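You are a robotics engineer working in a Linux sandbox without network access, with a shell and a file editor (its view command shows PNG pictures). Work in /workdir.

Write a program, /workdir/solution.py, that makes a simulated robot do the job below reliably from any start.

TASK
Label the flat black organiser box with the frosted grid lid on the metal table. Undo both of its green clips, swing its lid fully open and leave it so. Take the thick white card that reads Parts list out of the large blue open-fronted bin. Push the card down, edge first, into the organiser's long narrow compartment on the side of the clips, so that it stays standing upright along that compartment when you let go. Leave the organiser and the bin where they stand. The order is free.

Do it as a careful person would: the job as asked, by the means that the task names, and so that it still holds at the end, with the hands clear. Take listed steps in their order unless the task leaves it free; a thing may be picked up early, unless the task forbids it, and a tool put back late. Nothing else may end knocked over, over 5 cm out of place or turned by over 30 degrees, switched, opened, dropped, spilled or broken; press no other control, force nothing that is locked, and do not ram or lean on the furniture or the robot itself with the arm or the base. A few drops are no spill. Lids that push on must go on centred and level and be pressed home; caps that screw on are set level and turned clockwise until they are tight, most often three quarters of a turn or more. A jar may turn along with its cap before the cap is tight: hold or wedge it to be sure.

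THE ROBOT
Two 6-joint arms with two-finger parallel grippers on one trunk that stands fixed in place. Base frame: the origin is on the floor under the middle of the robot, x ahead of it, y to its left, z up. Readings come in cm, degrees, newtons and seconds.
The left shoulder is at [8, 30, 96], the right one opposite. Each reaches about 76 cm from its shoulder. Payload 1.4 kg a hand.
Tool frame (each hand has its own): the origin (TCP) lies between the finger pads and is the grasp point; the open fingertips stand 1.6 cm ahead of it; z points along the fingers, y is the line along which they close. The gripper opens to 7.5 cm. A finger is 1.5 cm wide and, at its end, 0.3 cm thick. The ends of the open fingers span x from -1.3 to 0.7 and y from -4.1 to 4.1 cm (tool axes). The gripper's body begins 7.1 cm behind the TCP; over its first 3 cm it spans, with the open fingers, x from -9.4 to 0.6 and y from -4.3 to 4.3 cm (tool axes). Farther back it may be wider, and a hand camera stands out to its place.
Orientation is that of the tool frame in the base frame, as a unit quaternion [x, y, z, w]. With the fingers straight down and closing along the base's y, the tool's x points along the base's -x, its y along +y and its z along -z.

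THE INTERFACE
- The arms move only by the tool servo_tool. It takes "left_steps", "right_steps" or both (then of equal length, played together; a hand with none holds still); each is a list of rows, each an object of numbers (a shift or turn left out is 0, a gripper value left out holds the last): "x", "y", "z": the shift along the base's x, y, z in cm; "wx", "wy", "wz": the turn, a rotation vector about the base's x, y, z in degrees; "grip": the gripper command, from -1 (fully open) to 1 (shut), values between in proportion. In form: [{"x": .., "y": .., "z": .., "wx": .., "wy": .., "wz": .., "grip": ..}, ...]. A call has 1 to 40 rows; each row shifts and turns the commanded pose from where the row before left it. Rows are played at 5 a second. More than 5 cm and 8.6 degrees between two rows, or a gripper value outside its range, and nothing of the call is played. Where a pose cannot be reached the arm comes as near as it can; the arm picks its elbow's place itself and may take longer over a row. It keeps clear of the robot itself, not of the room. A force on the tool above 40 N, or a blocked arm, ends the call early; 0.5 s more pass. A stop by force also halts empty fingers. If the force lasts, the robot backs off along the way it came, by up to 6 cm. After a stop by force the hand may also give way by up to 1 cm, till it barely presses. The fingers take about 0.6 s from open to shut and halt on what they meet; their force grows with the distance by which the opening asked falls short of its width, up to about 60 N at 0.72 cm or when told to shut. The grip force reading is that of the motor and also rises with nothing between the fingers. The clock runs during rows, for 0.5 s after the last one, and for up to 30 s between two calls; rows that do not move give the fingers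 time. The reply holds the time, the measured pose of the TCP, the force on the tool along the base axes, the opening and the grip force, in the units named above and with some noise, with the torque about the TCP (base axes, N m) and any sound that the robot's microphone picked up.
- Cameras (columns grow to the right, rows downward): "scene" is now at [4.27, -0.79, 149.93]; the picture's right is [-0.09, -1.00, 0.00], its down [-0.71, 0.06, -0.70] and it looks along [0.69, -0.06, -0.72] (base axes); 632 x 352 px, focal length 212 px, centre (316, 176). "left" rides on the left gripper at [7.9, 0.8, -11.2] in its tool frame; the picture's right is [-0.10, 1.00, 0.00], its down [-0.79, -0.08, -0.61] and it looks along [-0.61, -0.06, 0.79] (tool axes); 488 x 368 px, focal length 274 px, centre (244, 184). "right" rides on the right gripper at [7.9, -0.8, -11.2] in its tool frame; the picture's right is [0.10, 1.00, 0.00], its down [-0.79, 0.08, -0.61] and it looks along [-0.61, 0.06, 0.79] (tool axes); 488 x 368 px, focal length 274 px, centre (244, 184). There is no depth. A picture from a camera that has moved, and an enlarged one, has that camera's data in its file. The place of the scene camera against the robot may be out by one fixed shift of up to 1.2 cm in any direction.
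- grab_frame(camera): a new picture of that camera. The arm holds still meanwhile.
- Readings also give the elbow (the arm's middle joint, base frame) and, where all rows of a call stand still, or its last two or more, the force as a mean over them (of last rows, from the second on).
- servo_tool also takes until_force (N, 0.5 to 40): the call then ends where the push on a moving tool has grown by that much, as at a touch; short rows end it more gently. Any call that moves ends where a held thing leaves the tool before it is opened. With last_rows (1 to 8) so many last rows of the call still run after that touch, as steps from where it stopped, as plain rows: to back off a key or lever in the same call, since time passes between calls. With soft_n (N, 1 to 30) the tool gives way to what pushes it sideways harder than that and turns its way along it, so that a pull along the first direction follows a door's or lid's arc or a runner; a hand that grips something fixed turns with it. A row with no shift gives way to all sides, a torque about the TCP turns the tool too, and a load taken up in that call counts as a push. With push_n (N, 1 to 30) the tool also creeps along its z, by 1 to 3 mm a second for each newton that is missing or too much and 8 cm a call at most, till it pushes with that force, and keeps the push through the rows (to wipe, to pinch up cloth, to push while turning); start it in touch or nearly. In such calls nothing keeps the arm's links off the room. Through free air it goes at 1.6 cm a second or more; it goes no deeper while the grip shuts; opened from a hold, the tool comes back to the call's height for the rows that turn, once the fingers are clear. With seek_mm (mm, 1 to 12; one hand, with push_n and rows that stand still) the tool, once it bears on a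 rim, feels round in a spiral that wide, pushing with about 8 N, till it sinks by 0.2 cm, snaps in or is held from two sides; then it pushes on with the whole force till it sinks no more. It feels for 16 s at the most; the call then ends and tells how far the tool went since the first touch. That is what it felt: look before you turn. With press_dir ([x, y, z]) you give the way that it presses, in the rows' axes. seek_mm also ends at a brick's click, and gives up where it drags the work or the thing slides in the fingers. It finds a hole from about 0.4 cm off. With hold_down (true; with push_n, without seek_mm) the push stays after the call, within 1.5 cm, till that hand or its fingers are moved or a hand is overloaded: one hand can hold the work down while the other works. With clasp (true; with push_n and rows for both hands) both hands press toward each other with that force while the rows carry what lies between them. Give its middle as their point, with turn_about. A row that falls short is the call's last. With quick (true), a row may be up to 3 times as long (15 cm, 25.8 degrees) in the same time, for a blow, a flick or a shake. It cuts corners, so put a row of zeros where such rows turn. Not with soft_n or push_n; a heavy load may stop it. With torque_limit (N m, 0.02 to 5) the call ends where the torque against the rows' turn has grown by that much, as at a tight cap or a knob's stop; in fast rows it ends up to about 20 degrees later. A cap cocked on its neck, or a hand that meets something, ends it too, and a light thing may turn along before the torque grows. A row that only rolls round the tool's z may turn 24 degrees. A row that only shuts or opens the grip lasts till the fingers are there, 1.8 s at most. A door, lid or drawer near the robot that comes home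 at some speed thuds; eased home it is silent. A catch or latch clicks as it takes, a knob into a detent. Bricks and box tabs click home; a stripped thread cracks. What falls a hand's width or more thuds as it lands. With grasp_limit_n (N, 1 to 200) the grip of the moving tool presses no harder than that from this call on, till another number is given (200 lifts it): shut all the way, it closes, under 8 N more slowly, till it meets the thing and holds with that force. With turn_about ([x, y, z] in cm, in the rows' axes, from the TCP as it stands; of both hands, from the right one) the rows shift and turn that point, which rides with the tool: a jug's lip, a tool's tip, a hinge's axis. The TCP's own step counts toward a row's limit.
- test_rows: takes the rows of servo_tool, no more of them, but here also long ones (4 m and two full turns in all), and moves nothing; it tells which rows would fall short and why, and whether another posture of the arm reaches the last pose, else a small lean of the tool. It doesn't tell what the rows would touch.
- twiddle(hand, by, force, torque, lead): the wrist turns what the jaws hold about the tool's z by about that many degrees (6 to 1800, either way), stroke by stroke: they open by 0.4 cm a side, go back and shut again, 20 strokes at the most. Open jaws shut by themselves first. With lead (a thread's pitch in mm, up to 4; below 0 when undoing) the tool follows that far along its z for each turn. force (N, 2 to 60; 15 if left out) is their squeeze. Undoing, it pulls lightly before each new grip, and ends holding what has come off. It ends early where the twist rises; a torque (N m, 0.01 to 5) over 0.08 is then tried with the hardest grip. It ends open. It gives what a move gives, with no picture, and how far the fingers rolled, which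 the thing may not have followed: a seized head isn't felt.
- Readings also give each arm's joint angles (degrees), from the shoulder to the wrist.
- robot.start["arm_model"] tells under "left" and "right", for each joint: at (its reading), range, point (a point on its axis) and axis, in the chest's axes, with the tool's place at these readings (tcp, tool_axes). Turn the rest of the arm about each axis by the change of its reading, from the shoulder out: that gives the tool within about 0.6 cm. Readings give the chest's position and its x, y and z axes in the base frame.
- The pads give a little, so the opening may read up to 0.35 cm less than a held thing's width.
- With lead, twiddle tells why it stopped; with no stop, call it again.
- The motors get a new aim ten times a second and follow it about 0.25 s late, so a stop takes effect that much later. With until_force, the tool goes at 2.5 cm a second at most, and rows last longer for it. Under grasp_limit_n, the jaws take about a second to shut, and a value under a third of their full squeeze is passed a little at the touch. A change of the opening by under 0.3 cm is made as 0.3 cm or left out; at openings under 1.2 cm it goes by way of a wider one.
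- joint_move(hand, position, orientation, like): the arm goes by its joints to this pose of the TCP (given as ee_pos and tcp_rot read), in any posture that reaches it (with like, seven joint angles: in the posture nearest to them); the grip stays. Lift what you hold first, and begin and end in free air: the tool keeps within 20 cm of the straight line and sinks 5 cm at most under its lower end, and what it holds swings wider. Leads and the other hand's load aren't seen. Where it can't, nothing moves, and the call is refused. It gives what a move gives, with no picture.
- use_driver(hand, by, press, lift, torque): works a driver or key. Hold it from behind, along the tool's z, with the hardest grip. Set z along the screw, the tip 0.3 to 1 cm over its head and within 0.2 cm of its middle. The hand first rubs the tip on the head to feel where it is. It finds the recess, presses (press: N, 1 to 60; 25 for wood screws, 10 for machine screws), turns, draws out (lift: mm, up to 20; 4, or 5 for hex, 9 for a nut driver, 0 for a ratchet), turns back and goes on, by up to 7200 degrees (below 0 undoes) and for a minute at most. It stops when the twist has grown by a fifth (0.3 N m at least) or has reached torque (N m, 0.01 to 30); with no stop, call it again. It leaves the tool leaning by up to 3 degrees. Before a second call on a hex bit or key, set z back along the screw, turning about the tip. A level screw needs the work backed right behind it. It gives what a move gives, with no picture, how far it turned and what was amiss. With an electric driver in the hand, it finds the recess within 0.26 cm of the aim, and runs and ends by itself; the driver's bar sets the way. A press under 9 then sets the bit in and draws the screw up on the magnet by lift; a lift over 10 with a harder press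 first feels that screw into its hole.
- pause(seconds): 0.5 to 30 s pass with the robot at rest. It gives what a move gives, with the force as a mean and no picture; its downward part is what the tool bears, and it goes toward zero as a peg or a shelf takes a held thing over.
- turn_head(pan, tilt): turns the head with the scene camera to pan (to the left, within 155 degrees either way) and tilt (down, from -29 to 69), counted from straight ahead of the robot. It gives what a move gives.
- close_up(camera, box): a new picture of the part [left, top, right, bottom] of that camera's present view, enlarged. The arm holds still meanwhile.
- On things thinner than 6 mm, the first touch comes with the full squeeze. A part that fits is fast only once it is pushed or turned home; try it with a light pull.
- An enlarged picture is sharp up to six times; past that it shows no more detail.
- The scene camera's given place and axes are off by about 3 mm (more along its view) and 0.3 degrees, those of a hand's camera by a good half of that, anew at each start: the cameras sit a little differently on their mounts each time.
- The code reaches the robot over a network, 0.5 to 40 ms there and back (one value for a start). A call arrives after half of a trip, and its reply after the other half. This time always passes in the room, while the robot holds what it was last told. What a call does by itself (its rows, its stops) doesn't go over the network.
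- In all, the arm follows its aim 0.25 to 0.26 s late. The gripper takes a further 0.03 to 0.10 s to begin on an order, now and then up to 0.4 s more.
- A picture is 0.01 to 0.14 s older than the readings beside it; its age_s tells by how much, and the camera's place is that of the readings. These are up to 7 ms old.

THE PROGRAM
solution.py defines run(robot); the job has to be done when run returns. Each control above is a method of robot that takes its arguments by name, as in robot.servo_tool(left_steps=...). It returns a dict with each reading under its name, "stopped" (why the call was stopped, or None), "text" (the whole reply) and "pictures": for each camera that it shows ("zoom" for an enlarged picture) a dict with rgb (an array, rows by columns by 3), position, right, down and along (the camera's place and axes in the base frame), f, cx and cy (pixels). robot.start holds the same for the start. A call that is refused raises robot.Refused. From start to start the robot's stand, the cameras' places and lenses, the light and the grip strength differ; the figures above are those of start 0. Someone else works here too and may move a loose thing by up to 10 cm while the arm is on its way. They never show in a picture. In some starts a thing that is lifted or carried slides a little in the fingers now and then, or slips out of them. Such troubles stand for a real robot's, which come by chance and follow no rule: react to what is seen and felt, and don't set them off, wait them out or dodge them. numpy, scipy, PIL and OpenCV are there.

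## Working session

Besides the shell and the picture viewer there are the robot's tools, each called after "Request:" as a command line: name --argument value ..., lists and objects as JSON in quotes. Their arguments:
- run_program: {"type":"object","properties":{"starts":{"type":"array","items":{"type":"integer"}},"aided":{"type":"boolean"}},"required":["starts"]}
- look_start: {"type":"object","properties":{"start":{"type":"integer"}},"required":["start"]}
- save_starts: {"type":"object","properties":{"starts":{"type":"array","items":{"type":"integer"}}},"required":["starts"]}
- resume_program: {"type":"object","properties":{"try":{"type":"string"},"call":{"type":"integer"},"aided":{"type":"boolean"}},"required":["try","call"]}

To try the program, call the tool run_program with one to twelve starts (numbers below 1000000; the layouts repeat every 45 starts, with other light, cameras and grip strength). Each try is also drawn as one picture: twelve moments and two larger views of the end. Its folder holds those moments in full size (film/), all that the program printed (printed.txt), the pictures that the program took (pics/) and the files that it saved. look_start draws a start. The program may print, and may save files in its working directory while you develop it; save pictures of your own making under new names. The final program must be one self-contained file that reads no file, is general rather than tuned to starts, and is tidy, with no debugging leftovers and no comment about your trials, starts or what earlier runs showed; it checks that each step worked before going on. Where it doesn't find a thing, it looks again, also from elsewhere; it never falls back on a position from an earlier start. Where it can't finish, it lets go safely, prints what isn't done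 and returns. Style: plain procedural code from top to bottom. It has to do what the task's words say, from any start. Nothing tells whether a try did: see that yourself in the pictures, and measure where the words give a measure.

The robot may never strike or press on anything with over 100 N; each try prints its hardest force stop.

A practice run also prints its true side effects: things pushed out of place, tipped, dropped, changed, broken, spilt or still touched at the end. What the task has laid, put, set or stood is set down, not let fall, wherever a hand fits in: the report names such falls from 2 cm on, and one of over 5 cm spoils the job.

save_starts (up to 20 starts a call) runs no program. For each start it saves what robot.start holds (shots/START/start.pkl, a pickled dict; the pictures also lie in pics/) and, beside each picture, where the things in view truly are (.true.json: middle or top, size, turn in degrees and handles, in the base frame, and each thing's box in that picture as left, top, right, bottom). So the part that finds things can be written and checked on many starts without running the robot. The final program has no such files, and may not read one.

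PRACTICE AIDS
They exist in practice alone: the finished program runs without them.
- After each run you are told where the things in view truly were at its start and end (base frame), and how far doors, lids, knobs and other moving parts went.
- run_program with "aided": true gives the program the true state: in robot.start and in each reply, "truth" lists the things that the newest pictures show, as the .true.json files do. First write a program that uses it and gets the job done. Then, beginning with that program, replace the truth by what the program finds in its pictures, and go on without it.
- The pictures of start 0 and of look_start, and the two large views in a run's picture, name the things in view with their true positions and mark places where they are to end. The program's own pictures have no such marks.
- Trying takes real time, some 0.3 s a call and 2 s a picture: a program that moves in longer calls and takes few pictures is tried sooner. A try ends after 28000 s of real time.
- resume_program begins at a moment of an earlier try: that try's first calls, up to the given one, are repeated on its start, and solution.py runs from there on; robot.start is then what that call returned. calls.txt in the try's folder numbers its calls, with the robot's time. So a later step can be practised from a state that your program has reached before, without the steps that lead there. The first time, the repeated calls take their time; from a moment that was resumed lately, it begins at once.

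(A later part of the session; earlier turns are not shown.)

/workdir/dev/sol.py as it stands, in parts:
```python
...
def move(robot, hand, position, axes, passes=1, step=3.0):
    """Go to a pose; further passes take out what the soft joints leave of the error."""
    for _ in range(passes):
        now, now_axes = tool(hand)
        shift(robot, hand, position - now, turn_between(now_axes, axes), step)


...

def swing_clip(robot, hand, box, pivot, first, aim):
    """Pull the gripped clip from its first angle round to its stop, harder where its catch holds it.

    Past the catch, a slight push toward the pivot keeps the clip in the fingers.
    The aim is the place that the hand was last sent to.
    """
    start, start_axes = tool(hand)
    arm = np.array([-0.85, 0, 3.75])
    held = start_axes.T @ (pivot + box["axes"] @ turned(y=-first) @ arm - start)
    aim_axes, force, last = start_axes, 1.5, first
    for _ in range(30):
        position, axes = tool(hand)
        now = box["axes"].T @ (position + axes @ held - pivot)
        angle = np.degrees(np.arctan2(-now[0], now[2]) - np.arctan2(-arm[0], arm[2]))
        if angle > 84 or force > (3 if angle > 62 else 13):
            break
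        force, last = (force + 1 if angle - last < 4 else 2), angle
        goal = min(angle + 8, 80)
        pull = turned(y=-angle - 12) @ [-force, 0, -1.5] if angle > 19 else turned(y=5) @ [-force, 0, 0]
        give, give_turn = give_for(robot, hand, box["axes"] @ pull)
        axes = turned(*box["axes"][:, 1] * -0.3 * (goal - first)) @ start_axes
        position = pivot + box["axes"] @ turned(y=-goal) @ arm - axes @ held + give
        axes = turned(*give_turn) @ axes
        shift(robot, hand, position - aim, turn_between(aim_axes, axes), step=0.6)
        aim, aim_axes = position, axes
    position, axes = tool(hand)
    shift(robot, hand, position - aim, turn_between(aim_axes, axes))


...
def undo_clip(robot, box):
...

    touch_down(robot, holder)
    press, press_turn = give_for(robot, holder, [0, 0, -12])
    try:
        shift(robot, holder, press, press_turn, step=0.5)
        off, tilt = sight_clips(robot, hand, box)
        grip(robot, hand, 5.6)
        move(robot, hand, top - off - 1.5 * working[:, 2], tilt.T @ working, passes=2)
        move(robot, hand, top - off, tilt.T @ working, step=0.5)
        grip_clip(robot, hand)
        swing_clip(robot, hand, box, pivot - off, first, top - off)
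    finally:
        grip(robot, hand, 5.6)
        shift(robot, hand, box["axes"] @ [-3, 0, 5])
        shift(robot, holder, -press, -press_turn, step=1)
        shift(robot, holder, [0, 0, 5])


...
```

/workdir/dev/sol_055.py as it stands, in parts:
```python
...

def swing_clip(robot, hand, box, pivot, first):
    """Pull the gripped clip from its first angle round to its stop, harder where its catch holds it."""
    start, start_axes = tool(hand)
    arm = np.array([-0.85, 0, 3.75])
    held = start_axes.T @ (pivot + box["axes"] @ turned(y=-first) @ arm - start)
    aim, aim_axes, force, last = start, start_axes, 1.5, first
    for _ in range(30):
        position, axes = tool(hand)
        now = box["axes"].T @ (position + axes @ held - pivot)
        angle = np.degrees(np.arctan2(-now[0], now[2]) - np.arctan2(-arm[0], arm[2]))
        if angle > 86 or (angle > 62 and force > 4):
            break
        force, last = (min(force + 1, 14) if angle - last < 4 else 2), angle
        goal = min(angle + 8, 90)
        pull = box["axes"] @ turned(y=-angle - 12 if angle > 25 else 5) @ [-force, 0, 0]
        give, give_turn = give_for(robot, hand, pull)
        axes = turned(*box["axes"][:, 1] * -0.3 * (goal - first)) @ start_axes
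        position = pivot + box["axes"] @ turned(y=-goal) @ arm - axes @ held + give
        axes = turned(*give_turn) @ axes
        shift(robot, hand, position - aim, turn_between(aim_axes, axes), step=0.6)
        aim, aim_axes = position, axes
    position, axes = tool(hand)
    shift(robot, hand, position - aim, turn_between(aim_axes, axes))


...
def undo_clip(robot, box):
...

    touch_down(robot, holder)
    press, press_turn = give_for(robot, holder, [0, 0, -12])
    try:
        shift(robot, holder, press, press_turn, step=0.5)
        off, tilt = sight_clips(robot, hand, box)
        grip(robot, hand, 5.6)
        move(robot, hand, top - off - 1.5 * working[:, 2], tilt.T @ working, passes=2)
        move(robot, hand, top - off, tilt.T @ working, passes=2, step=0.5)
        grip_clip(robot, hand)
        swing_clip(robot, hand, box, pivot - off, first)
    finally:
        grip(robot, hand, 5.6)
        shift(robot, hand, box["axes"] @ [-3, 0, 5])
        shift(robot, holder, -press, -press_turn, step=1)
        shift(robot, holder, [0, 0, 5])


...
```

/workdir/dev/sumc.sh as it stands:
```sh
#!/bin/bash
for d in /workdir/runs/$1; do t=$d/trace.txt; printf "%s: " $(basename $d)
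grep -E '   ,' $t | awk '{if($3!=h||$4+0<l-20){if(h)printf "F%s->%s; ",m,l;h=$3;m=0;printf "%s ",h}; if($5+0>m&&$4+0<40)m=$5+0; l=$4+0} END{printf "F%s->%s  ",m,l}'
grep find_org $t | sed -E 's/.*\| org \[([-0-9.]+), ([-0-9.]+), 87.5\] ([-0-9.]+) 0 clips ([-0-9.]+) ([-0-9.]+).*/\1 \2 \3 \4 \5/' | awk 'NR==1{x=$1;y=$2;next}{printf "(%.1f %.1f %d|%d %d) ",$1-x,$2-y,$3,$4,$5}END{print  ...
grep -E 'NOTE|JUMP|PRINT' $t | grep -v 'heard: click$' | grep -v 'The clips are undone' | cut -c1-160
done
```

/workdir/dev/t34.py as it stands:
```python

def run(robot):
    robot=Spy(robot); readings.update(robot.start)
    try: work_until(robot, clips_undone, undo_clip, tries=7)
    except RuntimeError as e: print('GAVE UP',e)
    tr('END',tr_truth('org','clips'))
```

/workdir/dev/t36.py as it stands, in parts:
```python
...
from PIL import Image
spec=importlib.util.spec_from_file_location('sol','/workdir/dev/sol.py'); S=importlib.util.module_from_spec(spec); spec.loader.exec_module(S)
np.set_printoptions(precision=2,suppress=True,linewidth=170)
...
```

Request:
run_program --starts '[112,114,115,116,1,98,104,111,110,6610]' --aided true

```text
start 112: the program ran to its end; ended at 200 s after 164 calls; force stops 0; side effects: none; picture: runs/071_start112/film.png
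truly, at the start (base frame, cm): near organiser front clip middle [45.7, -18.0, 89.3], turned to 0.0 degrees (shut 0.0, open 75.0); near organiser rear clip middle [45.7, -2.0, 89.3], turned to 0.0 degrees (shut 0.0, open 75.0); near organiser lid middle [53.6, -10.0, 90.4], turned to -0.0 degrees (shut 0.0, open 105.0); parts manual middle [56.0, 13.9, 93.6], turned -90.0 degrees; near organiser compartment top [50.3, -10.0, 85.4], turned 0.0 degrees; parts organiser middle [54.0, -10.0, 87.5], turned 0.0 degrees; stacking bin middle [56.0, 22.0, 91.2], turned -90.0 degrees; front pull cord middle [73.7, -17.5, 86.1]; lid pull block middle [78.5, -16.2, 86.8], turned -90.0 degrees; cabinet latch middle [42.6, 59.7, 59.5], turned to -0.0 degrees (shut 0.0, open 90.0); rear pull cord middle [80.5, -16.0, 86.2]; control cabinet door middle [43.0, 37.1, 47.0], turned to 0.0 degrees (shut 0.0, open 115.0)
truly, at the end (base frame, cm): near organiser front clip middle [44.3, -17.9, 87.0], turned to 75.0 degrees (shut 0.0, open 75.0); near organiser rear clip middle [44.4, -1.9, 87.0], turned to 75.0 degrees (shut 0.0, open 75.0); near organiser lid middle [53.8, -10.0, 90.4], turned to -0.0 degrees (shut 0.0, open 105.0); parts manual middle [56.0, 13.9, 93.6], turned -90.0 degrees; near organiser compartment top [50.5, -10.0, 85.4], turned -1.0 degrees; stacking bin middle [56.0, 22.0, 91.2], turned -90.0 degrees; parts organiser middle [54.2, -10.0, 87.5], turned -1.0 degrees
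truly, parts that move: near organiser front clip turns from 0 (shut) to 75 (open) degrees: 0 at the start, 0 to 75 on the way, 75 at the end; near organiser rear clip turns from 0 (shut) to 75 (open) degrees: 0 at the start, 0 to 75 on the way, 75 at the end; near organiser lid turns from 0 (shut) to 105 (open) degrees: -0 at the start, -0 to -0 on the way, -0 at the end; cabinet latch turns from 0 (shut) to 90 (open) degrees: -0 at the start, -0 to -0 on the way, -0 at the end; control cabinet door turns from 0 (shut) to 115 (open) degrees: 0 at the start, 0 to 0 on the way, 0 at the end; waffle iron lid turns from 0 (shut) to 100 (open) degrees: -0 at the start, -0 to -0 on the way, -0 at the end; browning dial turns from 0 (shut) to 240 (open) degrees: 0 at the start, 0 to 0 on the way, 0 at the end
Looking again: the right hand was stopped: stopped in row 2 (right hand): the held thing left the tool; the commanded pose is now the measured one

start 114: the program ran to its end; ended at 152 s after 128 calls; force stops 0; side effects: none; picture: runs/071_start114/film.png
truly, at the start (base frame, cm): near organiser front clip middle [40.7, -18.0, 89.3], turned to 0.0 degrees (shut 0.0, open 75.0); near organiser rear clip middle [40.7, -2.0, 89.3], turned to 0.0 degrees (shut 0.0, open 75.0); near organiser lid middle [48.6, -10.0, 90.4], turned to -0.0 degrees (shut 0.0, open 105.0); parts manual middle [51.0, 13.9, 93.6], turned -90.0 degrees; parts organiser middle [49.0, -10.0, 87.5], turned 0.0 degrees; stacking bin middle [51.0, 22.0, 91.2], turned -90.0 degrees; front pull cord middle [68.7, -17.5, 86.1]; lid pull block middle [73.5, -16.2, 86.8], turned -90.0 degrees; rear pull cord middle [75.5, -16.0, 86.2]; waffle iron lid middle [79.5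, -34.6, 92.5], turned to -0.0 degrees (shut 0.0, open 100.0); waffle iron middle [79.9, -34.6, 87.7], turned -90.0 degrees; browning dial middle [80.5, -34.6, 95.4], turned to 0.0 degrees (shut 0.0, open 240.0); cabinet latch middle [37.6, 59.7, 59.5], turned to -0.0 degrees (shut 0.0, open 90.0); round flask middle [71.8, 39.5, 91.8], turned -90.0 degrees; control cabinet door middle [38.0, 37.1, 47.0], turned to 0.0 degrees (shut 0.0, open 115.0); paper towel middle [82.8, -34.0, 85.0], its own corners [[65.8, -23.0, 85.0], [65.8, -45.0, 85.0], [99.8, -45.0, 85.0], [99.8, -23.0, 85.0]], 100% lying open
truly, at the end (base frame, cm): near organiser front clip middle [39.3, -18.0, 87.0], turned to 75.0 degrees (shut 0.0, open 75.0); near organiser rear clip middle [39.3, -2.0, 87.0], turned to 75.0 degrees (shut 0.0, open 75.0); near organiser lid middle [48.8, -10.0, 90.4], turned to -0.0 degrees (shut 0.0, open 105.0); parts manual middle [51.0, 13.9, 93.6], turned -90.0 degrees; near organiser compartment top [45.5, -10.0, 85.4], turned 0.0 degrees; stacking bin middle [51.0, 22.0, 91.2], turned -90.0 degrees; parts organiser middle [49.2, -10.0, 87.5], turned 0.0 degrees
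truly, parts that move: near organiser front clip turns from 0 (shut) to 75 (open) degrees: 0 at the start, 0 to 75 on the way, 75 at the end; near organiser rear clip turns from 0 (shut) to 75 (open) degrees: 0 at the start, 0 to 75 on the way, 75 at the end; near organiser lid turns from 0 (shut) to 105 (open) degrees: -0 at the start, -0 to -0 on the way, -0 at the end; waffle iron lid turns from 0 (shut) to 100 (open) degrees: -0 at the start, -0 to -0 on the way, -0 at the end; browning dial turns from 0 (shut) to 240 (open) degrees: 0 at the start, 0 to 0 on the way, 0 at the end; cabinet latch turns from 0 (shut) to 90 (open) degrees: -0 at the start, -0 to -0 on the way, -0 at the end; control cabinet door turns from 0 (shut) to 115 (open) degrees: 0 at the start, 0 to 0 on the way, 0 at the end
Looking again: the right hand was stopped: stopped in row 4 (right hand): the held thing left the tool; the commanded pose is now the measured one

start 115: the program ran to its end; ended at 115 s after 98 calls; force stops 0; side effects: none; picture: runs/071_start115/film.png
truly, at the start (base frame, cm): near organiser front clip middle [40.7, -13.0, 89.3], turned to 0.0 degrees (shut 0.0, open 75.0); near organiser rear clip middle [40.7, 3.0, 89.3], turned to 0.0 degrees (shut 0.0, open 75.0); near organiser lid middle [48.6, -5.0, 90.4], turned to -0.0 degrees (shut 0.0, open 105.0); parts manual middle [51.0, 18.9, 93.6], turned -90.0 degrees; stacking bin middle [51.0, 27.0, 91.2], turned -90.0 degrees; parts organiser middle [49.0, -5.0, 87.5], turned 0.0 degrees; front pull cord middle [68.7, -12.5, 86.1]; lid pull block middle [73.5, -11.2, 86.8], turned -90.0 degrees; waffle iron lid middle [79.5, -29.6, 92.5], turned to -0.0 degrees (shut 0.0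, open 100.0); waffle iron middle [79.9, -29.6, 87.7], turned -90.0 degrees; rear pull cord middle [75.5, -11.0, 86.2]; browning dial middle [80.5, -29.6, 95.4], turned to 0.0 degrees (shut 0.0, open 240.0); paper towel middle [82.8, -29.0, 85.0], its own corners [[65.8, -18.0, 85.0], [65.8, -40.0, 85.0], [99.8, -40.0, 85.0], [99.8, -18.0, 85.0]], 100% lying open; round flask middle [71.8, 44.5, 91.8], turned -90.0 degrees; control cabinet door middle [38.0, 42.1, 47.0], turned to 0.0 degrees (shut 0.0, open 115.0)
truly, at the end (base frame, cm): near organiser front clip middle [39.3, -13.0, 87.0], turned to 75.0 degrees (shut 0.0, open 75.0); near organiser rear clip middle [39.2, 3.0, 87.0], turned to 75.0 degrees (shut 0.0, open 75.0); near organiser lid middle [48.7, -4.9, 90.4], turned to -0.0 degrees (shut 0.0, open 105.0); parts manual middle [51.0, 18.9, 93.6], turned -90.0 degrees; near organiser compartment top [45.4, -4.9, 85.4], turned 0.0 degrees; stacking bin middle [51.0, 27.0, 91.2], turned -90.0 degrees; parts organiser middle [49.1, -4.9, 87.5], turned 0.0 degrees
truly, parts that move: near organiser front clip turns from 0 (shut) to 75 (open) degrees: 0 at the start, 0 to 75 on the way, 75 at the end; near organiser rear clip turns from 0 (shut) to 75 (open) degrees: 0 at the start, 0 to 75 on the way, 75 at the end; near organiser lid turns from 0 (shut) to 105 (open) degrees: -0 at the start, -0 to -0 on the way, -0 at the end; waffle iron lid turns from 0 (shut) to 100 (open) degrees: -0 at the start, -0 to -0 on the way, -0 at the end; browning dial turns from 0 (shut) to 240 (open) degrees: 0 at the start, 0 to 0 on the way, 0 at the end; control cabinet door turns from 0 (shut) to 115 (open) degrees: 0 at the start, 0 to 0 on the way, 0 at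 the end

start 116: the program ran to its end; ended at 111 s after 95 calls; force stops 0; side effects: none; picture: runs/071_start116/film.png
truly, at the start (base frame, cm): near organiser front clip middle [45.7, -23.0, 89.3], turned to 0.0 degrees (shut 0.0, open 75.0); near organiser rear clip middle [45.7, -7.0, 89.3], turned to 0.0 degrees (shut 0.0, open 75.0); near organiser lid middle [53.6, -15.0, 90.4], turned to -0.0 degrees (shut 0.0, open 105.0); parts manual middle [56.0, 8.9, 93.6], turned -90.0 degrees; parts organiser middle [54.0, -15.0, 87.5], turned 0.0 degrees; stacking bin middle [56.0, 17.0, 91.2], turned -90.0 degrees; front pull cord middle [73.7, -22.5, 86.1]; lid pull block middle [78.5, -21.2, 86.8], turned -90.0 degrees; cabinet latch middle [42.6, 54.7, 59.5], turned to -0.0 degrees (shut 0.0, open 90.0); rear pull cord middle [80.5, -21.0, 86.2]; control cabinet door middle [43.0, 32.1, 47.0], turned to 0.0 degrees (shut 0.0, open 115.0)
truly, at the end (base frame, cm): near organiser front clip middle [44.2, -23.0, 87.0], turned to 75.0 degrees (shut 0.0, open 75.0); near organiser rear clip middle [44.2, -7.0, 87.0], turned to 75.0 degrees (shut 0.0, open 75.0); near organiser lid middle [53.7, -15.0, 90.4], turned to -0.0 degrees (shut 0.0, open 105.0); parts manual middle [56.0, 8.9, 93.6], turned -90.0 degrees; near organiser compartment top [50.4, -15.0, 85.4], turned 0.0 degrees; stacking bin middle [56.0, 17.0, 91.2], turned -90.0 degrees; parts organiser middle [54.1, -15.0, 87.5], turned 0.0 degrees
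truly, parts that move: near organiser front clip turns from 0 (shut) to 75 (open) degrees: 0 at the start, 0 to 75 on the way, 75 at the end; near organiser rear clip turns from 0 (shut) to 75 (open) degrees: 0 at the start, 0 to 75 on the way, 75 at the end; near organiser lid turns from 0 (shut) to 105 (open) degrees: -0 at the start, -0 to -0 on the way, -0 at the end; cabinet latch turns from 0 (shut) to 90 (open) degrees: -0 at the start, -0 to -0 on the way, -0 at the end; control cabinet door turns from 0 (shut) to 115 (open) degrees: 0 at the start, 0 to 0 on the way, 0 at the end; waffle iron lid turns from 0 (shut) to 100 (open) degrees: -0 at the start, -0 to -0 on the way, -0 at the end; browning dial turns from 0 (shut) to 240 (open) degrees: 0 at the start, 0 to 0 on the way, 0 at the end

start 1: the program ran to its end; ended at 112 s after 93 calls; force stops 0; side effects: none; picture: runs/071_start1/film.png
truly, at the start (base frame, cm): near organiser front clip middle [45.7, -23.0, 89.3], turned to 0.0 degrees (shut 0.0, open 75.0); near organiser rear clip middle [45.7, -7.0, 89.3], turned to 0.0 degrees (shut 0.0, open 75.0); near organiser lid middle [53.6, -15.0, 90.4], turned to -0.0 degrees (shut 0.0, open 105.0); parts manual middle [56.0, 8.9, 93.6], turned -90.0 degrees; parts organiser middle [54.0, -15.0, 87.5], turned 0.0 degrees; stacking bin middle [56.0, 17.0, 91.2], turned -90.0 degrees; front pull cord middle [73.7, -22.5, 86.1]; lid pull block middle [78.5, -21.2, 86.8], turned -90.0 degrees; cabinet latch middle [42.6, 54.7, 59.5], turned to -0.0 degrees (shut 0.0, open 90.0); rear pull cord middle [80.5, -21.0, 86.2]; control cabinet door middle [43.0, 32.1, 47.0], turned to 0.0 degrees (shut 0.0, open 115.0)
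truly, at the end (base frame, cm): near organiser front clip middle [45.0, -23.0, 87.0], turned to 75.0 degrees (shut 0.0, open 75.0); near organiser rear clip middle [44.5, -7.0, 87.0], turned to 75.0 degrees (shut 0.0, open 75.0); near organiser lid middle [54.2, -14.8, 90.4], turned to -0.0 degrees (shut 0.0, open 105.0); parts manual middle [56.0, 8.9, 93.6], turned -90.0 degrees; near organiser compartment top [50.9, -14.9, 85.4], turned 2.0 degrees; parts organiser middle [54.6, -14.8, 87.5], turned 2.0 degrees; stacking bin middle [56.0, 17.0, 91.2], turned -90.0 degrees
truly, parts that move: near organiser front clip turns from 0 (shut) to 75 (open) degrees: 0 at the start, 0 to 75 on the way, 75 at the end; near organiser rear clip turns from 0 (shut) to 75 (open) degrees: 0 at the start, 0 to 75 on the way, 75 at the end; near organiser lid turns from 0 (shut) to 105 (open) degrees: -0 at the start, -0 to -0 on the way, -0 at the end; cabinet latch turns from 0 (shut) to 90 (open) degrees: -0 at the start, -0 to -0 on the way, -0 at the end; control cabinet door turns from 0 (shut) to 115 (open) degrees: 0 at the start, 0 to 0 on the way, 0 at the end; waffle iron lid turns from 0 (shut) to 100 (open) degrees: -0 at the start, -0 to -0 on the way, -0 at the end; browning dial turns from 0 (shut) to 240 (open) degrees: 0 at the start, 0 to 0 on the way, 0 at the end

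start 98: the program ran to its end; ended at 110 s after 90 calls; force stops 0; side effects: none; picture: runs/071_start98/film.png
truly, at the start (base frame, cm): near organiser front clip middle [50.7, -18.0, 89.3], turned to 0.0 degrees (shut 0.0, open 75.0); near organiser rear clip middle [50.7, -2.0, 89.3], turned to 0.0 degrees (shut 0.0, open 75.0); near organiser lid middle [58.6, -10.0, 90.4], turned to -0.0 degrees (shut 0.0, open 105.0); parts manual middle [61.0, 13.9, 93.6], turned -90.0 degrees; stacking bin middle [61.0, 22.0, 91.2], turned -90.0 degrees; parts organiser middle [59.0, -10.0, 87.5], turned 0.0 degrees; front pull cord middle [78.7, -17.5, 86.1]; cabinet latch middle [47.6, 59.7, 59.5], turned to -0.0 degrees (shut 0.0, open 90.0); control cabinet door middle [48.0, 37.1, 47.0], turned to 0.0 degrees (shut 0.0, open 115.0); round flask middle [81.8, 39.5, 91.8], turned -90.0 degrees
truly, at the end (base frame, cm): near organiser front clip middle [49.2, -18.0, 87.2], turned to 71.7 degrees (shut 0.0, open 75.0); near organiser rear clip middle [49.2, -2.0, 87.0], turned to 75.0 degrees (shut 0.0, open 75.0); near organiser lid middle [58.7, -10.0, 90.4], turned to -0.0 degrees (shut 0.0, open 105.0); parts manual middle [61.0, 13.9, 93.6], turned -90.0 degrees; near organiser compartment top [55.4, -10.0, 85.4], turned 0.0 degrees; stacking bin middle [61.0, 22.0, 91.2], turned -90.0 degrees
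truly, parts that move: near organiser front clip turns from 0 (shut) to 75 (open) degrees: 0 at the start, 0 to 71.7 on the way, 71.7 at the end; near organiser rear clip turns from 0 (shut) to 75 (open) degrees: 0 at the start, 0 to 75 on the way, 75 at the end; near organiser lid turns from 0 (shut) to 105 (open) degrees: -0 at the start, -0 to -0 on the way, -0 at the end; cabinet latch turns from 0 (shut) to 90 (open) degrees: -0 at the start, -0 to -0 on the way, -0 at the end; control cabinet door turns from 0 (shut) to 115 (open) degrees: 0 at the start, 0 to 0 on the way, 0 at the end; waffle iron lid turns from 0 (shut) to 100 (open) degrees: -0 at the start, -0 to -0 on the way, -0 at the end; browning dial turns from 0 (shut) to 240 (open) degrees: 0 at the start, 0 to 0 on the way, 0 at the end

start 104: the program ran to its end; ended at 153 s after 126 calls; force stops 0; side effects: none; picture: runs/071_start104/film.png
truly, at the start (base frame, cm): near organiser front clip middle [40.7, -18.0, 89.3], turned to 0.0 degrees (shut 0.0, open 75.0); near organiser rear clip middle [40.7, -2.0, 89.3], turned to 0.0 degrees (shut 0.0, open 75.0); near organiser lid middle [48.6, -10.0, 90.4], turned to -0.0 degrees (shut 0.0, open 105.0); parts manual middle [51.0, 13.9, 93.6], turned -90.0 degrees; parts organiser middle [49.0, -10.0, 87.5], turned 0.0 degrees; stacking bin middle [51.1, 22.0, 91.2], turned -90.0 degrees; front pull cord middle [68.7, -17.5, 86.1]; lid pull block middle [73.5, -16.2, 86.8], turned -90.0 degrees; rear pull cord middle [75.5, -16.0, 86.2]; waffle iron lid middle [79.5, -34.6, 92.5], turned to -0.0 degrees (shut 0.0, open 100.0); waffle iron middle [79.9, -34.6, 87.7], turned -90.0 degrees; browning dial middle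 [80.5, -34.6, 95.4], turned to 0.0 degrees (shut 0.0, open 240.0); cabinet latch middle [37.6, 59.7, 59.5], turned to -0.0 degrees (shut 0.0, open 90.0); round flask middle [71.8, 39.5, 91.8], turned -90.0 degrees; control cabinet door middle [38.0, 37.1, 47.0], turned to 0.0 degrees (shut 0.0, open 115.0); paper towel middle [82.8, -34.0, 85.0], its own corners [[65.8, -23.0, 85.0], [65.8, -45.0, 85.0], [99.8, -45.0, 85.0], [99.8, -23.0, 85.0]], 100% lying open
truly, at the end (base frame, cm): near organiser front clip middle [39.8, -18.1, 87.0], turned to 75.0 degrees (shut 0.0, open 75.0); near organiser rear clip middle [39.4, -2.1, 87.0], turned to 75.0 degrees (shut 0.0, open 75.0); near organiser lid middle [49.0, -9.8, 90.4], turned to -0.0 degrees (shut 0.0, open 105.0); parts manual middle [51.0, 13.9, 93.6], turned -90.0 degrees; near organiser compartment top [45.7, -9.9, 85.4], turned 1.0 degrees; stacking bin middle [51.1, 22.0, 91.2], turned -90.0 degrees; parts organiser middle [49.4, -9.8, 87.5], turned 1.0 degrees
truly, parts that move: near organiser front clip turns from 0 (shut) to 75 (open) degrees: 0 at the start, 0 to 75 on the way, 75 at the end; near organiser rear clip turns from 0 (shut) to 75 (open) degrees: 0 at the start, 0 to 75 on the way, 75 at the end; near organiser lid turns from 0 (shut) to 105 (open) degrees: -0 at the start, -0 to -0 on the way, -0 at the end; waffle iron lid turns from 0 (shut) to 100 (open) degrees: -0 at the start, -0 to -0 on the way, -0 at the end; browning dial turns from 0 (shut) to 240 (open) degrees: 0 at the start, 0 to 0 on the way, 0 at the end; cabinet latch turns from 0 (shut) to 90 (open) degrees: -0 at the start, -0 to -0 on the way, -0 at the end; control cabinet door turns from 0 (shut) to 115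 (open) degrees: 0 at the start, 0 to 0 on the way, 0 at the end
Looking again: the right hand was stopped: stopped in row 2 (right hand): the held thing left the tool; the commanded pose is now the measured one

start 111: the program ran to its end; ended at 113 s after 96 calls; force stops 0; side effects: none; picture: runs/071_start111/film.png
truly, at the start (base frame, cm): near organiser front clip middle [45.7, -23.0, 89.3], turned to 0.0 degrees (shut 0.0, open 75.0); near organiser rear clip middle [45.7, -7.0, 89.3], turned to 0.0 degrees (shut 0.0, open 75.0); near organiser lid middle [53.6, -15.0, 90.4], turned to -0.0 degrees (shut 0.0, open 105.0); parts manual middle [56.0, 8.9, 93.6], turned -90.0 degrees; parts organiser middle [54.0, -15.0, 87.5], turned 0.0 degrees; stacking bin middle [56.0, 17.0, 91.2], turned -90.0 degrees; front pull cord middle [73.7, -22.5, 86.1]; lid pull block middle [78.5, -21.2, 86.8], turned -90.0 degrees; cabinet latch middle [42.6, 54.7, 59.5], turned to -0.0 degrees (shut 0.0, open 90.0); rear pull cord middle [80.5, -21.0, 86.2]; control cabinet door middle [43.0, 32.1, 47.0], turned to 0.0 degrees (shut 0.0, open 115.0)
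truly, at the end (base frame, cm): near organiser front clip middle [44.7, -23.1, 87.0], turned to 75.0 degrees (shut 0.0, open 75.0); near organiser rear clip middle [44.3, -7.1, 87.0], turned to 75.0 degrees (shut 0.0, open 75.0); near organiser lid middle [53.9, -14.9, 90.4], turned to -0.0 degrees (shut 0.0, open 105.0); parts manual middle [56.0, 8.9, 93.6], turned -90.0 degrees; near organiser compartment top [50.6, -15.0, 85.4], turned 1.0 degrees; parts organiser middle [54.3, -14.9, 87.5], turned 1.0 degrees; stacking bin middle [56.0, 17.0, 91.2], turned -90.0 degrees
truly, parts that move: near organiser front clip turns from 0 (shut) to 75 (open) degrees: 0 at the start, 0 to 75 on the way, 75 at the end; near organiser rear clip turns from 0 (shut) to 75 (open) degrees: 0 at the start, 0 to 75 on the way, 75 at the end; near organiser lid turns from 0 (shut) to 105 (open) degrees: -0 at the start, -0 to -0 on the way, -0 at the end; cabinet latch turns from 0 (shut) to 90 (open) degrees: -0 at the start, -0 to -0 on the way, -0 at the end; control cabinet door turns from 0 (shut) to 115 (open) degrees: 0 at the start, 0 to 0 on the way, 0 at the end; waffle iron lid turns from 0 (shut) to 100 (open) degrees: -0 at the start, -0 to -0 on the way, -0 at the end; browning dial turns from 0 (shut) to 240 (open) degrees: 0 at the start, 0 to 0 on the way, 0 at the end

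start 110: the program ran to its end; ended at 154 s after 127 calls; force stops 0; side effects: none; picture: runs/071_start110/film.png
truly, at the start (base frame, cm): near organiser front clip middle [40.7, -13.0, 89.3], turned to 0.0 degrees (shut 0.0, open 75.0); near organiser rear clip middle [40.7, 3.0, 89.3], turned to 0.0 degrees (shut 0.0, open 75.0); near organiser lid middle [48.6, -5.0, 90.4], turned to -0.0 degrees (shut 0.0, open 105.0); parts manual middle [51.0, 18.9, 93.6], turned -90.0 degrees; stacking bin middle [51.0, 27.0, 91.2], turned -90.0 degrees; parts organiser middle [49.0, -5.0, 87.5], turned 0.0 degrees; front pull cord middle [68.7, -12.5, 86.1]; lid pull block middle [73.5, -11.2, 86.8], turned -90.0 degrees; waffle iron lid middle [79.5, -29.6, 92.5], turned to -0.0 degrees (shut 0.0, open 100.0); waffle iron middle [79.9, -29.6, 87.7], turned -90.0 degrees; rear pull cord middle [75.5, -11.0, 86.2]; browning dial middle [80.5, -29.6, 95.4], turned to 0.0 degrees (shut 0.0, open 240.0); paper towel middle [82.8, -29.0, 85.0], its own corners [[65.8, -18.0, 85.0], [65.8, -40.0, 85.0], [99.8, -40.0, 85.0], [99.8, -18.0, 85.0]], 100% lying open; round flask middle [71.8, 44.5, 91.8], turned -90.0 degrees; control cabinet door middle [38.0, 42.1, 47.0], turned to 0.0 degrees (shut 0.0, open 115.0)
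truly, at the end (base frame, cm): near organiser front clip middle [39.5, -13.1, 87.0], turned to 75.0 degrees (shut 0.0, open 75.0); near organiser rear clip middle [39.3, 2.9, 87.2], turned to 71.6 degrees (shut 0.0, open 75.0); near organiser lid middle [48.8, -5.0, 90.4], turned to -0.0 degrees (shut 0.0, open 105.0); parts manual middle [51.0, 18.9, 93.6], turned -90.0 degrees; near organiser compartment top [45.5, -5.0, 85.4], turned 1.0 degrees; stacking bin middle [51.0, 27.0, 91.2], turned -90.0 degrees; parts organiser middle [49.2, -4.9, 87.5], turned 1.0 degrees
truly, parts that move: near organiser front clip turns from 0 (shut) to 75 (open) degrees: 0 at the start, 0 to 75 on the way, 75 at the end; near organiser rear clip turns from 0 (shut) to 75 (open) degrees: 0 at the start, 0 to 71.7 on the way, 71.6 at the end; near organiser lid turns from 0 (shut) to 105 (open) degrees: -0 at the start, -0 to -0 on the way, -0 at the end; waffle iron lid turns from 0 (shut) to 100 (open) degrees: -0 at the start, -0 to -0 on the way, -0 at the end; browning dial turns from 0 (shut) to 240 (open) degrees: 0 at the start, 0 to 0 on the way, 0 at the end; control cabinet door turns from 0 (shut) to 115 (open) degrees: 0 at the start, 0 to 0 on the way, 0 at the end
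Looking again: the right hand was stopped: stopped in row 3 (right hand): the held thing left the tool; the commanded pose is now the measured one

start 6610: the program ran to its end; ended at 119 s after 103 calls; force stops 0; side effects: none; picture: runs/071_start6610/film.png
truly, at the start (base frame, cm): near organiser front clip middle [40.7, -18.0, 89.3], turned to 0.0 degrees (shut 0.0, open 75.0); near organiser rear clip middle [40.7, -2.0, 89.3], turned to 0.0 degrees (shut 0.0, open 75.0); near organiser lid middle [48.6, -10.0, 90.4], turned to -0.0 degrees (shut 0.0, open 105.0); parts manual middle [51.0, 13.9, 93.6], turned -90.0 degrees; parts organiser middle [49.0, -10.0, 87.5], turned 0.0 degrees; stacking bin middle [51.0, 22.0, 91.2], turned -90.0 degrees; front pull cord middle [68.7, -17.5, 86.1]; lid pull block middle [73.5, -16.2, 86.8], turned -90.0 degrees; rear pull cord middle [75.5, -16.0, 86.2]; waffle iron lid middle [79.5, -34.6, 92.5], turned to -0.0 degrees (shut 0.0, open 100.0); waffle iron middle [79.9, -34.6, 87.7], turned -90.0 degrees; browning dial middle [80.5, -34.6, 95.4], turned to 0.0 degrees (shut 0.0, open 240.0); cabinet latch middle [37.6, 59.7, 59.5], turned to -0.0 degrees (shut 0.0, open 90.0); round flask middle [71.8, 39.5, 91.8], turned -90.0 degrees; control cabinet door middle [38.0, 37.1, 47.0], turned to 0.0 degrees (shut 0.0, open 115.0); paper towel middle [82.8, -34.0, 85.0], its own corners [[65.8, -23.0, 85.0], [65.8, -45.0, 85.0], [99.8, -45.0, 85.0], [99.8, -23.0, 85.0]], 100% lying open
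truly, at the end (base frame, cm): near organiser front clip middle [40.0, -18.1, 87.0], turned to 74.9 degrees (shut 0.0, open 75.0); near organiser rear clip middle [39.4, -2.1, 87.0], turned to 75.0 degrees (shut 0.0, open 75.0); near organiser lid middle [49.1, -9.8, 90.4], turned to -0.0 degrees (shut 0.0, open 105.0); parts manual middle [51.0, 13.9, 93.6], turned -90.0 degrees; near organiser compartment top [45.8, -9.9, 85.4], turned 2.0 degrees; stacking bin middle [51.0, 22.0, 91.2], turned -90.0 degrees; parts organiser middle [49.5, -9.8, 87.5], turned 2.0 degrees
truly, parts that move: near organiser front clip turns from 0 (shut) to 75 (open) degrees: 0 at the start, 0 to 75 on the way, 74.9 at the end; near organiser rear clip turns from 0 (shut) to 75 (open) degrees: 0 at the start, 0 to 75 on the way, 75 at the end; near organiser lid turns from 0 (shut) to 105 (open) degrees: -0 at the start, -0 to -0 on the way, -0 at the end; waffle iron lid turns from 0 (shut) to 100 (open) degrees: -0 at the start, -0 to -0 on the way, -0 at the end; browning dial turns from 0 (shut) to 240 (open) degrees: 0 at the start, 0 to 0 on the way, 0 at the end; cabinet latch turns from 0 (shut) to 90 (open) degrees: -0 at the start, -0 to -0 on the way, -0 at the end; control cabinet door turns from 0 (shut) to 115 (open) degrees: 0 at the start, 0 to 0 on the way, 0 at the end
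```

```bash
cd /workdir && cp dev/sol_069.py solution.py; dev/sumc.sh '071_*' | grep -v NOTE | cut -c1-150; for s in 112 114 104 110; do echo == $s; grep -E 'GRIP|   ,|NOTE|sight' runs/071_start$s/trace.txt | grep -v 'click$' | cut -c1-130 | sed -E 's/org \[.*\] [-0-9.]+ 0 //' | grep -B9 NOTE ; done
```

```text
071_start1: left F4->81; right F5.5->80  (0.0 0.0 0|0 74) (0.6 0.2 2|75 75) 
071_start104: right F2.5->14; left F5->77; right F5.5->79  (0.0 0.0 0|0 0) (0.1 0.0 0|0 75) (0.4 0.2 1|75 75) 
   40 PRINT Looking again: the right hand was stopped: stopped in row 2 (right hand): the held thing left the tool; the commanded pose is now the meas
071_start110: right F4.5->84; left F5->79  (0.0 0.0 0|0 0) (0.2 0.0 1|75 0) (0.2 0.1 1|75 71) 
   42 PRINT Looking again: the right hand was stopped: stopped in row 3 (right hand): the held thing left the tool; the commanded pose is now the meas
071_start111: left F5->79; right F6.5->78  (0.0 0.0 0|0 75) (0.3 0.1 1|75 75) 
071_start112: right F3.5->70; left F4->83; right F0->78  (0.0 0.0 0|0 0) (0.0 0.0 0|65 0) (0.1 0.0 0|65 75) (0.2 0.0 -1|75 75) 
   42 PRINT Looking again: the right hand was stopped: stopped in row 2 (right hand): the held thing left the tool; the commanded pose is now the meas
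071_start114: left F4->84; right F4->84  (0.1 0.0 0|0 75) (0.1 0.0 0|0 75) (0.2 0.0 0|75 75) 
   92 PRINT Looking again: the right hand was stopped: stopped in row 4 (right hand): the held thing left the tool; the commanded pose is now the meas
071_start115: right F4->79; left F4->83  (0.1 0.0 0|75 0) (0.1 0.1 0|75 75) 
071_start116: left F3->84; right F4.5->84  (0.0 0.0 0|0 75) (0.1 0.0 0|75 75) 
071_start6610: left F5->74; right F5.5->73  (0.0 0.0 0|0 75) (0.5 0.2 2|74 75) 
071_start98: left F5->81; right F3.5->74  (0.1 0.0 0|0 75) (0.1 0.0 0|71 75) 
== 112
   17 sight right greenness [-0.01 -0.28  1.2   0.34 -4.01  1.66] 1.0
   27 sight right greenness [-0.07 -0.26  1.21  0.28 -4.13  1.54] 0.98
   32 GRIP right short None err [-0.07 -0.09  0.21] 3.98 | org [54.0, -10.0, 87.5] 0.0 0
   32    , right 1 2.5 | clips -0.0 0.0 [-0.6, 0.7, 0.8]
   34    , right 4 3.5 | clips 2.2 0.0 [6.6, 2.6, 2.2]
   35    , right 13 2 | clips 2.8 0.0 [1.4, -1.3, 0.5]
   36    , right 16 3 | clips 6.4 0.0 [3.1, 0.7, -0.4]
   36 NOTE ['swing_clip'] heard: click stopped in row 2 (right hand): the held thing left the tool; the commanded pose is now the 
== 114
   39    , left 51 2 | clips 0.0 45.3 [1.2, -2.4, 3.2]
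   40    , left 73 2 | clips 0.0 65.8 [-0.3, -4.0, 2.1]
   41    , left 83 2 | clips 0.0 75.0 [-1.7, -2.6, 4.0]
   42    , left 83 3 | clips 0.0 75.0 [-3.0, -3.9, 4.7]
   42    , left 84 4 | clips 0.0 75.0 [-3.6, -0.3, 4.7]
   69 sight right greenness [ 0.99 -0.51  0.09  2.35 -1.24 -1.42] 0.94
   79 sight right greenness [ 0.92 -0.49  0.12  2.29 -1.3  -1.45] 0.94
   85 GRIP right short None err [-0.08  0.17  0.35] 3.98 | org [49.1, -10.0, 87.5] 0.0 0
   85    , right 0 2.5 | clips 0.0 75.0 [-0.6, -0.6, 1.0]
   85 NOTE ['swing_clip'] stopped in row 4 (right hand): the held thing left the tool; the commanded pose is now the measured one
== 104
   17 sight right greenness [ 0.23 -0.34 -0.69 -3.25  1.83  0.14] 0.97
   26 sight right greenness [ 0.24 -0.35 -0.68 -3.22  1.84  0.18] 0.96
   32 GRIP right short None err [0.22 0.02 0.62] 3.97 | org [49.0, -10.0, 87.5] 0.0 0
   32    , right 1 2.5 | clips -0.0 0.0 [-1.0, -0.5, -0.1]
   33    , right 14 2 | clips 0.3 0.0 [5.2, 1.5, 0.4]
   33 NOTE ['swing_clip'] stopped in row 2 (right hand): the held thing left the tool; the commanded pose is now the measured one
== 110
   17 sight right greenness [-0.26 -0.93 -0.2  -0.85  2.14  0.59] 0.96
   29 sight right greenness [-0.22 -0.94 -0.19 -0.77  2.47  0.71] 0.95
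   35 GRIP right short None err [0.17 0.05 0.38] 3.96 | org [49.0, -5.0, 87.5] 0.0 0
   35    , right 0 2.5 | clips -0.0 0.0 [-1.6, 0.1, 0.9]
   35 NOTE ['swing_clip'] stopped in row 3 (right hand): the held thing left the tool; the commanded pose is now the measured one
```

```bash
cd /workdir && for r in 058 060 064; do dev/sumc.sh "${r}_*" | grep -v 'NOTE\|JUMP' | cut -c1-140; done; echo; grep -E '   ,|GRIP' runs/058_start6610/trace.txt | sed -E 's/org \[.*\] [-0-9.]+ 0 //' | cut -c1-90 | head -32
```

```text
058_start101: left F7->78; right F6.5->77  (0.0 0.0 0|0 75) (0.1 0.1 0|75 75) 
058_start104: left F5->78; right F5->79  (0.0 0.0 0|0 75) (0.0 0.0 0|0 75) (0.2 0.1 1|75 75) 
   91 PRINT Looking again: the right hand was stopped: stopped in row 1 (right hand): the held thing left the tool; the commanded pose is no
058_start4408: left F6->44; right F6.5->75; left F0->67  (0.0 0.0 0|0 69) (0.4 0.1 1|75 70) (0.4 0.0 1|75 73) 
058_start6610: right F6.5->72; left F6->76  (0.3 0.2 1|75 0) (0.3 0.2 1|75 75) 
058_start70: left F6->83; right F5.5->77  (0.0 0.0 0|0 75) (0.1 0.0 0|75 75) 
058_start91: right F7.5->76; left F5->79  (0.3 0.2 2|75 0) (0.4 0.2 2|75 75) 
058_start96: left F6->77; right F5.5->82  (0.3 -0.1 -1|0 75) (0.3 -0.1 -1|75 75) 
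058_start98: left F5->80; right F3->28  (0.0 0.0 0|0 75) (0.0 0.0 0|43 75) (0.0 0.0 0|44 75) (0.0 0.0 0|44 75) (0.0 0.0 0|44 75) (0.1 -0.1 0
   98 PRINT Looking again: the right hand was stopped: stopped in row 3 (right hand): the held thing left the tool; the commanded pose is no
  142 PRINT Looking again: the fingers missed the clip
  187 PRINT Looking again: the fingers missed the clip
  231 PRINT Looking again: the fingers missed the clip
  276 PRINT Looking again: the fingers missed the clip
  320 PRINT Looking again: the fingers missed the clip
060_start104: right F4->37; left F6->33; right F2.5->75; left F2.5->73  (0.0 0.0 0|25 0) (0.0 0.0 0|26 28) (0.1 0.1 0|75 28) (0.1 0.1 0|75 7
   42 PRINT Looking again: cut
   89 PRINT Looking again: cut
060_start4408: left F5->26; right F7.5->46; left F14->29; left F7->70; right F0->80  (0.0 0.0 0|0 22) (0.1 0.0 0|45 22) (0.8 -1.2 -1|45 0) (
   44 PRINT Looking again: cut
  100 PRINT Looking again: cut
060_start57: left F4->34; right F5.5->37; left F2.5->79; right F3.5->81  (0.0 0.0 0|0 24) (0.1 0.0 0|32 25) (0.1 0.0 0|32 75) (0.2 0.0 0|74 
   44 PRINT Looking again: cut
   92 PRINT Looking again: cut
060_start6610: left F6->32; right F6.5->54; left F0->81; right F0->76  (0.0 0.0 0|0 28) (0.0 0.0 0|59 28) (0.0 0.0 0|59 75) (0.0 0.0 0|75 75
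   44 PRINT Looking again: cut
   96 PRINT Looking again: cut
060_start70: right F6.5->44; left F5->82; right F0->78  (0.0 0.0 0|42 0) (0.0 0.0 0|43 38) (0.0 0.0 0|43 75) (0.1 0.0 0|75 75) 
   50 PRINT Looking again: cut
   98 PRINT Looking again: cut
060_start91: right F6.5->27; left F4->75; right F3.5->76  (-0.1 0.0 0|25 0) (-0.1 0.0 0|25 0) (-0.1 0.0 0|25 23) (-0.1 0.0 0|26 75) (0.0 0.0
   47 PRINT Looking again: cut
   92 PRINT Looking again: the fingers missed the clip
  140 PRINT Looking again: cut
060_start96: left F5->42; right F5.5->46; left F0->82; right F0->81  (0.0 0.0 0|0 37) (0.1 0.1 0|42 37) (0.1 0.1 0|43 74) (0.2 0.0 -1|75 75)
   47 PRINT Looking again: cut
   93 PRINT Looking again: cut
060_start98: left F6->33; right F3.5->79; left F2.5->76  (0.0 0.0 0|0 28) (0.0 0.0 0|22 28) (0.0 0.0 0|75 28) (0.0 0.1 0|75 72) 
   45 PRINT Looking again: cut
   90 PRINT Looking again: cut
064_start1: right F4.5->80; left F5->81  (0.2 0.1 0|75 0) (0.2 0.1 0|75 75) 
064_start104: left F6->76; right F5->79  (0.0 0.0 0|0 75) (0.3 0.2 1|75 75) 
064_start4408: right F5.5->72; left F6->76  (0.1 0.0 0|75 0) (0.3 -0.2 -1|75 74) 
064_start6610: left F7->74; right F13.5->72  (0.0 0.0 0|0 74) (-0.3 -0.2 -1|0 75) (0.1 0.0 1|75 75) 
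064_start91: left F3->79; right F6.5->78  (0.0 0.0 0|0 0) (0.0 0.0 0|0 0) (0.0 0.0 0|0 75) (0.1 0.1 0|75 75) 
   42 PRINT Looking again: the fingers missed the clip
   89 PRINT Looking again: the fingers missed the clip
064_start96: left F6->77; right F4.5->84  (0.1 0.0 0|0 75) (0.2 -0.1 0|75 75) 
064_start98: right F4->82; left F6->80  (0.0 0.0 0|70 0) (0.0 0.0 0|71 75) 

   33    , right 0 2.5 | clips -0.0 0.0 [-2.5, -0.2, 2.1]
   34    , right 3 3.5 | clips 1.8 0.0 [4.6, 1.9, 2.0]
   35    , right 5 4.5 | clips 3.1 0.0 [5.6, 1.1, 2.4]
   36    , right 7 5.5 | clips 4.6 0.0 [5.9, 1.6, 1.3]
   37    , right 11 6.5 | clips 7.2 0.0 [4.8, 1.0, 2.0]
   38    , right 36 2 | clips 33.3 0.0 [5.0, 2.3, 0.6]
   39    , right 49 2 | clips 49.9 0.0 [0.4, 2.9, 4.6]
   40    , right 68 2 | clips 72.5 0.0 [1.9, 2.8, 1.9]
   41    , right 71 3 | clips 75.0 0.0 [-5.6, -1.2, 9.1]
   42    , right 72 4 | clips 75.0 0.0 [-6.7, -2.3, 9.8]
   86    , left 0 2.5 | clips 75.0 0.0 [-2.4, 3.1, -0.1]
   87    , left 5 2 | clips 75.0 1.1 [4.5, -4.1, 3.5]
   88    , left 6 3 | clips 75.0 2.0 [3.5, -4.1, 2.7]
   88    , left 7 4 | clips 75.0 2.5 [4.3, -3.7, 3.8]
   89    , left 9 5 | clips 75.0 3.2 [2.1, 1.0, 2.1]
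   90    , left 10 6 | clips 75.0 3.9 [6.7, -4.1, 3.4]
   91    , left 17 2 | clips 75.0 11.0 [4.4, -2.0, 2.1]
   92    , left 22 2 | clips 75.0 18.4 [1.5, -3.5, 4.7]
   93    , left 24 3 | clips 75.0 20.2 [1.8, -3.7, 4.7]
   94    , left 26 4 | clips 75.0 21.9 [2.5, -1.6, 5.7]
   95    , left 44 2 | clips 75.0 41.3 [-0.4, 0.4, 3.8]
   96    , left 72 2 | clips 75.0 75.0 [1.7, -4.4, 1.6]
   97    , left 75 3 | clips 75.0 75.0 [-4.2, 3.0, 5.5]
   98    , left 76 4 | clips 75.0 75.0 [-3.6, 1.1, 8.1]
```

```bash
cd /workdir && cp dev/sol.py dev/sol_071.py && python - <<'E'
s=open('dev/sol.py').read()
s=s.replace("def swing_clip(robot, hand, box, pivot, first, aim):","def swing_clip(robot, hand, box, pivot, first):")
s=s.replace("    The aim is the place that the hand was last sent to.\n","")
s=s.replace("    aim_axes, force, last = start_axes, 1.5, first","    aim, aim_axes, force, last = start, start_axes, 1.5, first")
s=s.replace("swing_clip(robot, hand, box, pivot - off, first, top - off)","swing_clip(robot, hand, box, pivot - off, first)")
s=s.replace("move(robot, hand, top - off, tilt.T @ working, step=0.5)","move(robot, hand, top - off, tilt.T @ working, passes=2, step=0.5)")
open('dev/sol.py','w').write(s)
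E
diff dev/sol_071.py dev/sol.py; cat dev/sol.py dev/dbg.py dev/t34.py > solution.py
```

```text
522c522
< def swing_clip(robot, hand, box, pivot, first, aim):
---
> def swing_clip(robot, hand, box, pivot, first):
526d525
<     The aim is the place that the hand was last sent to.
531c530
<     aim_axes, force, last = start_axes, 1.5, first
---
>     aim, aim_axes, force, last = start, start_axes, 1.5, first
584c583
<         move(robot, hand, top - off, tilt.T @ working, step=0.5)
---
>         move(robot, hand, top - off, tilt.T @ working, passes=2, step=0.5)
586c585
<         swing_clip(robot, hand, box, pivot - off, first, top - off)
---
>         swing_clip(robot, hand, box, pivot - off, first)
```

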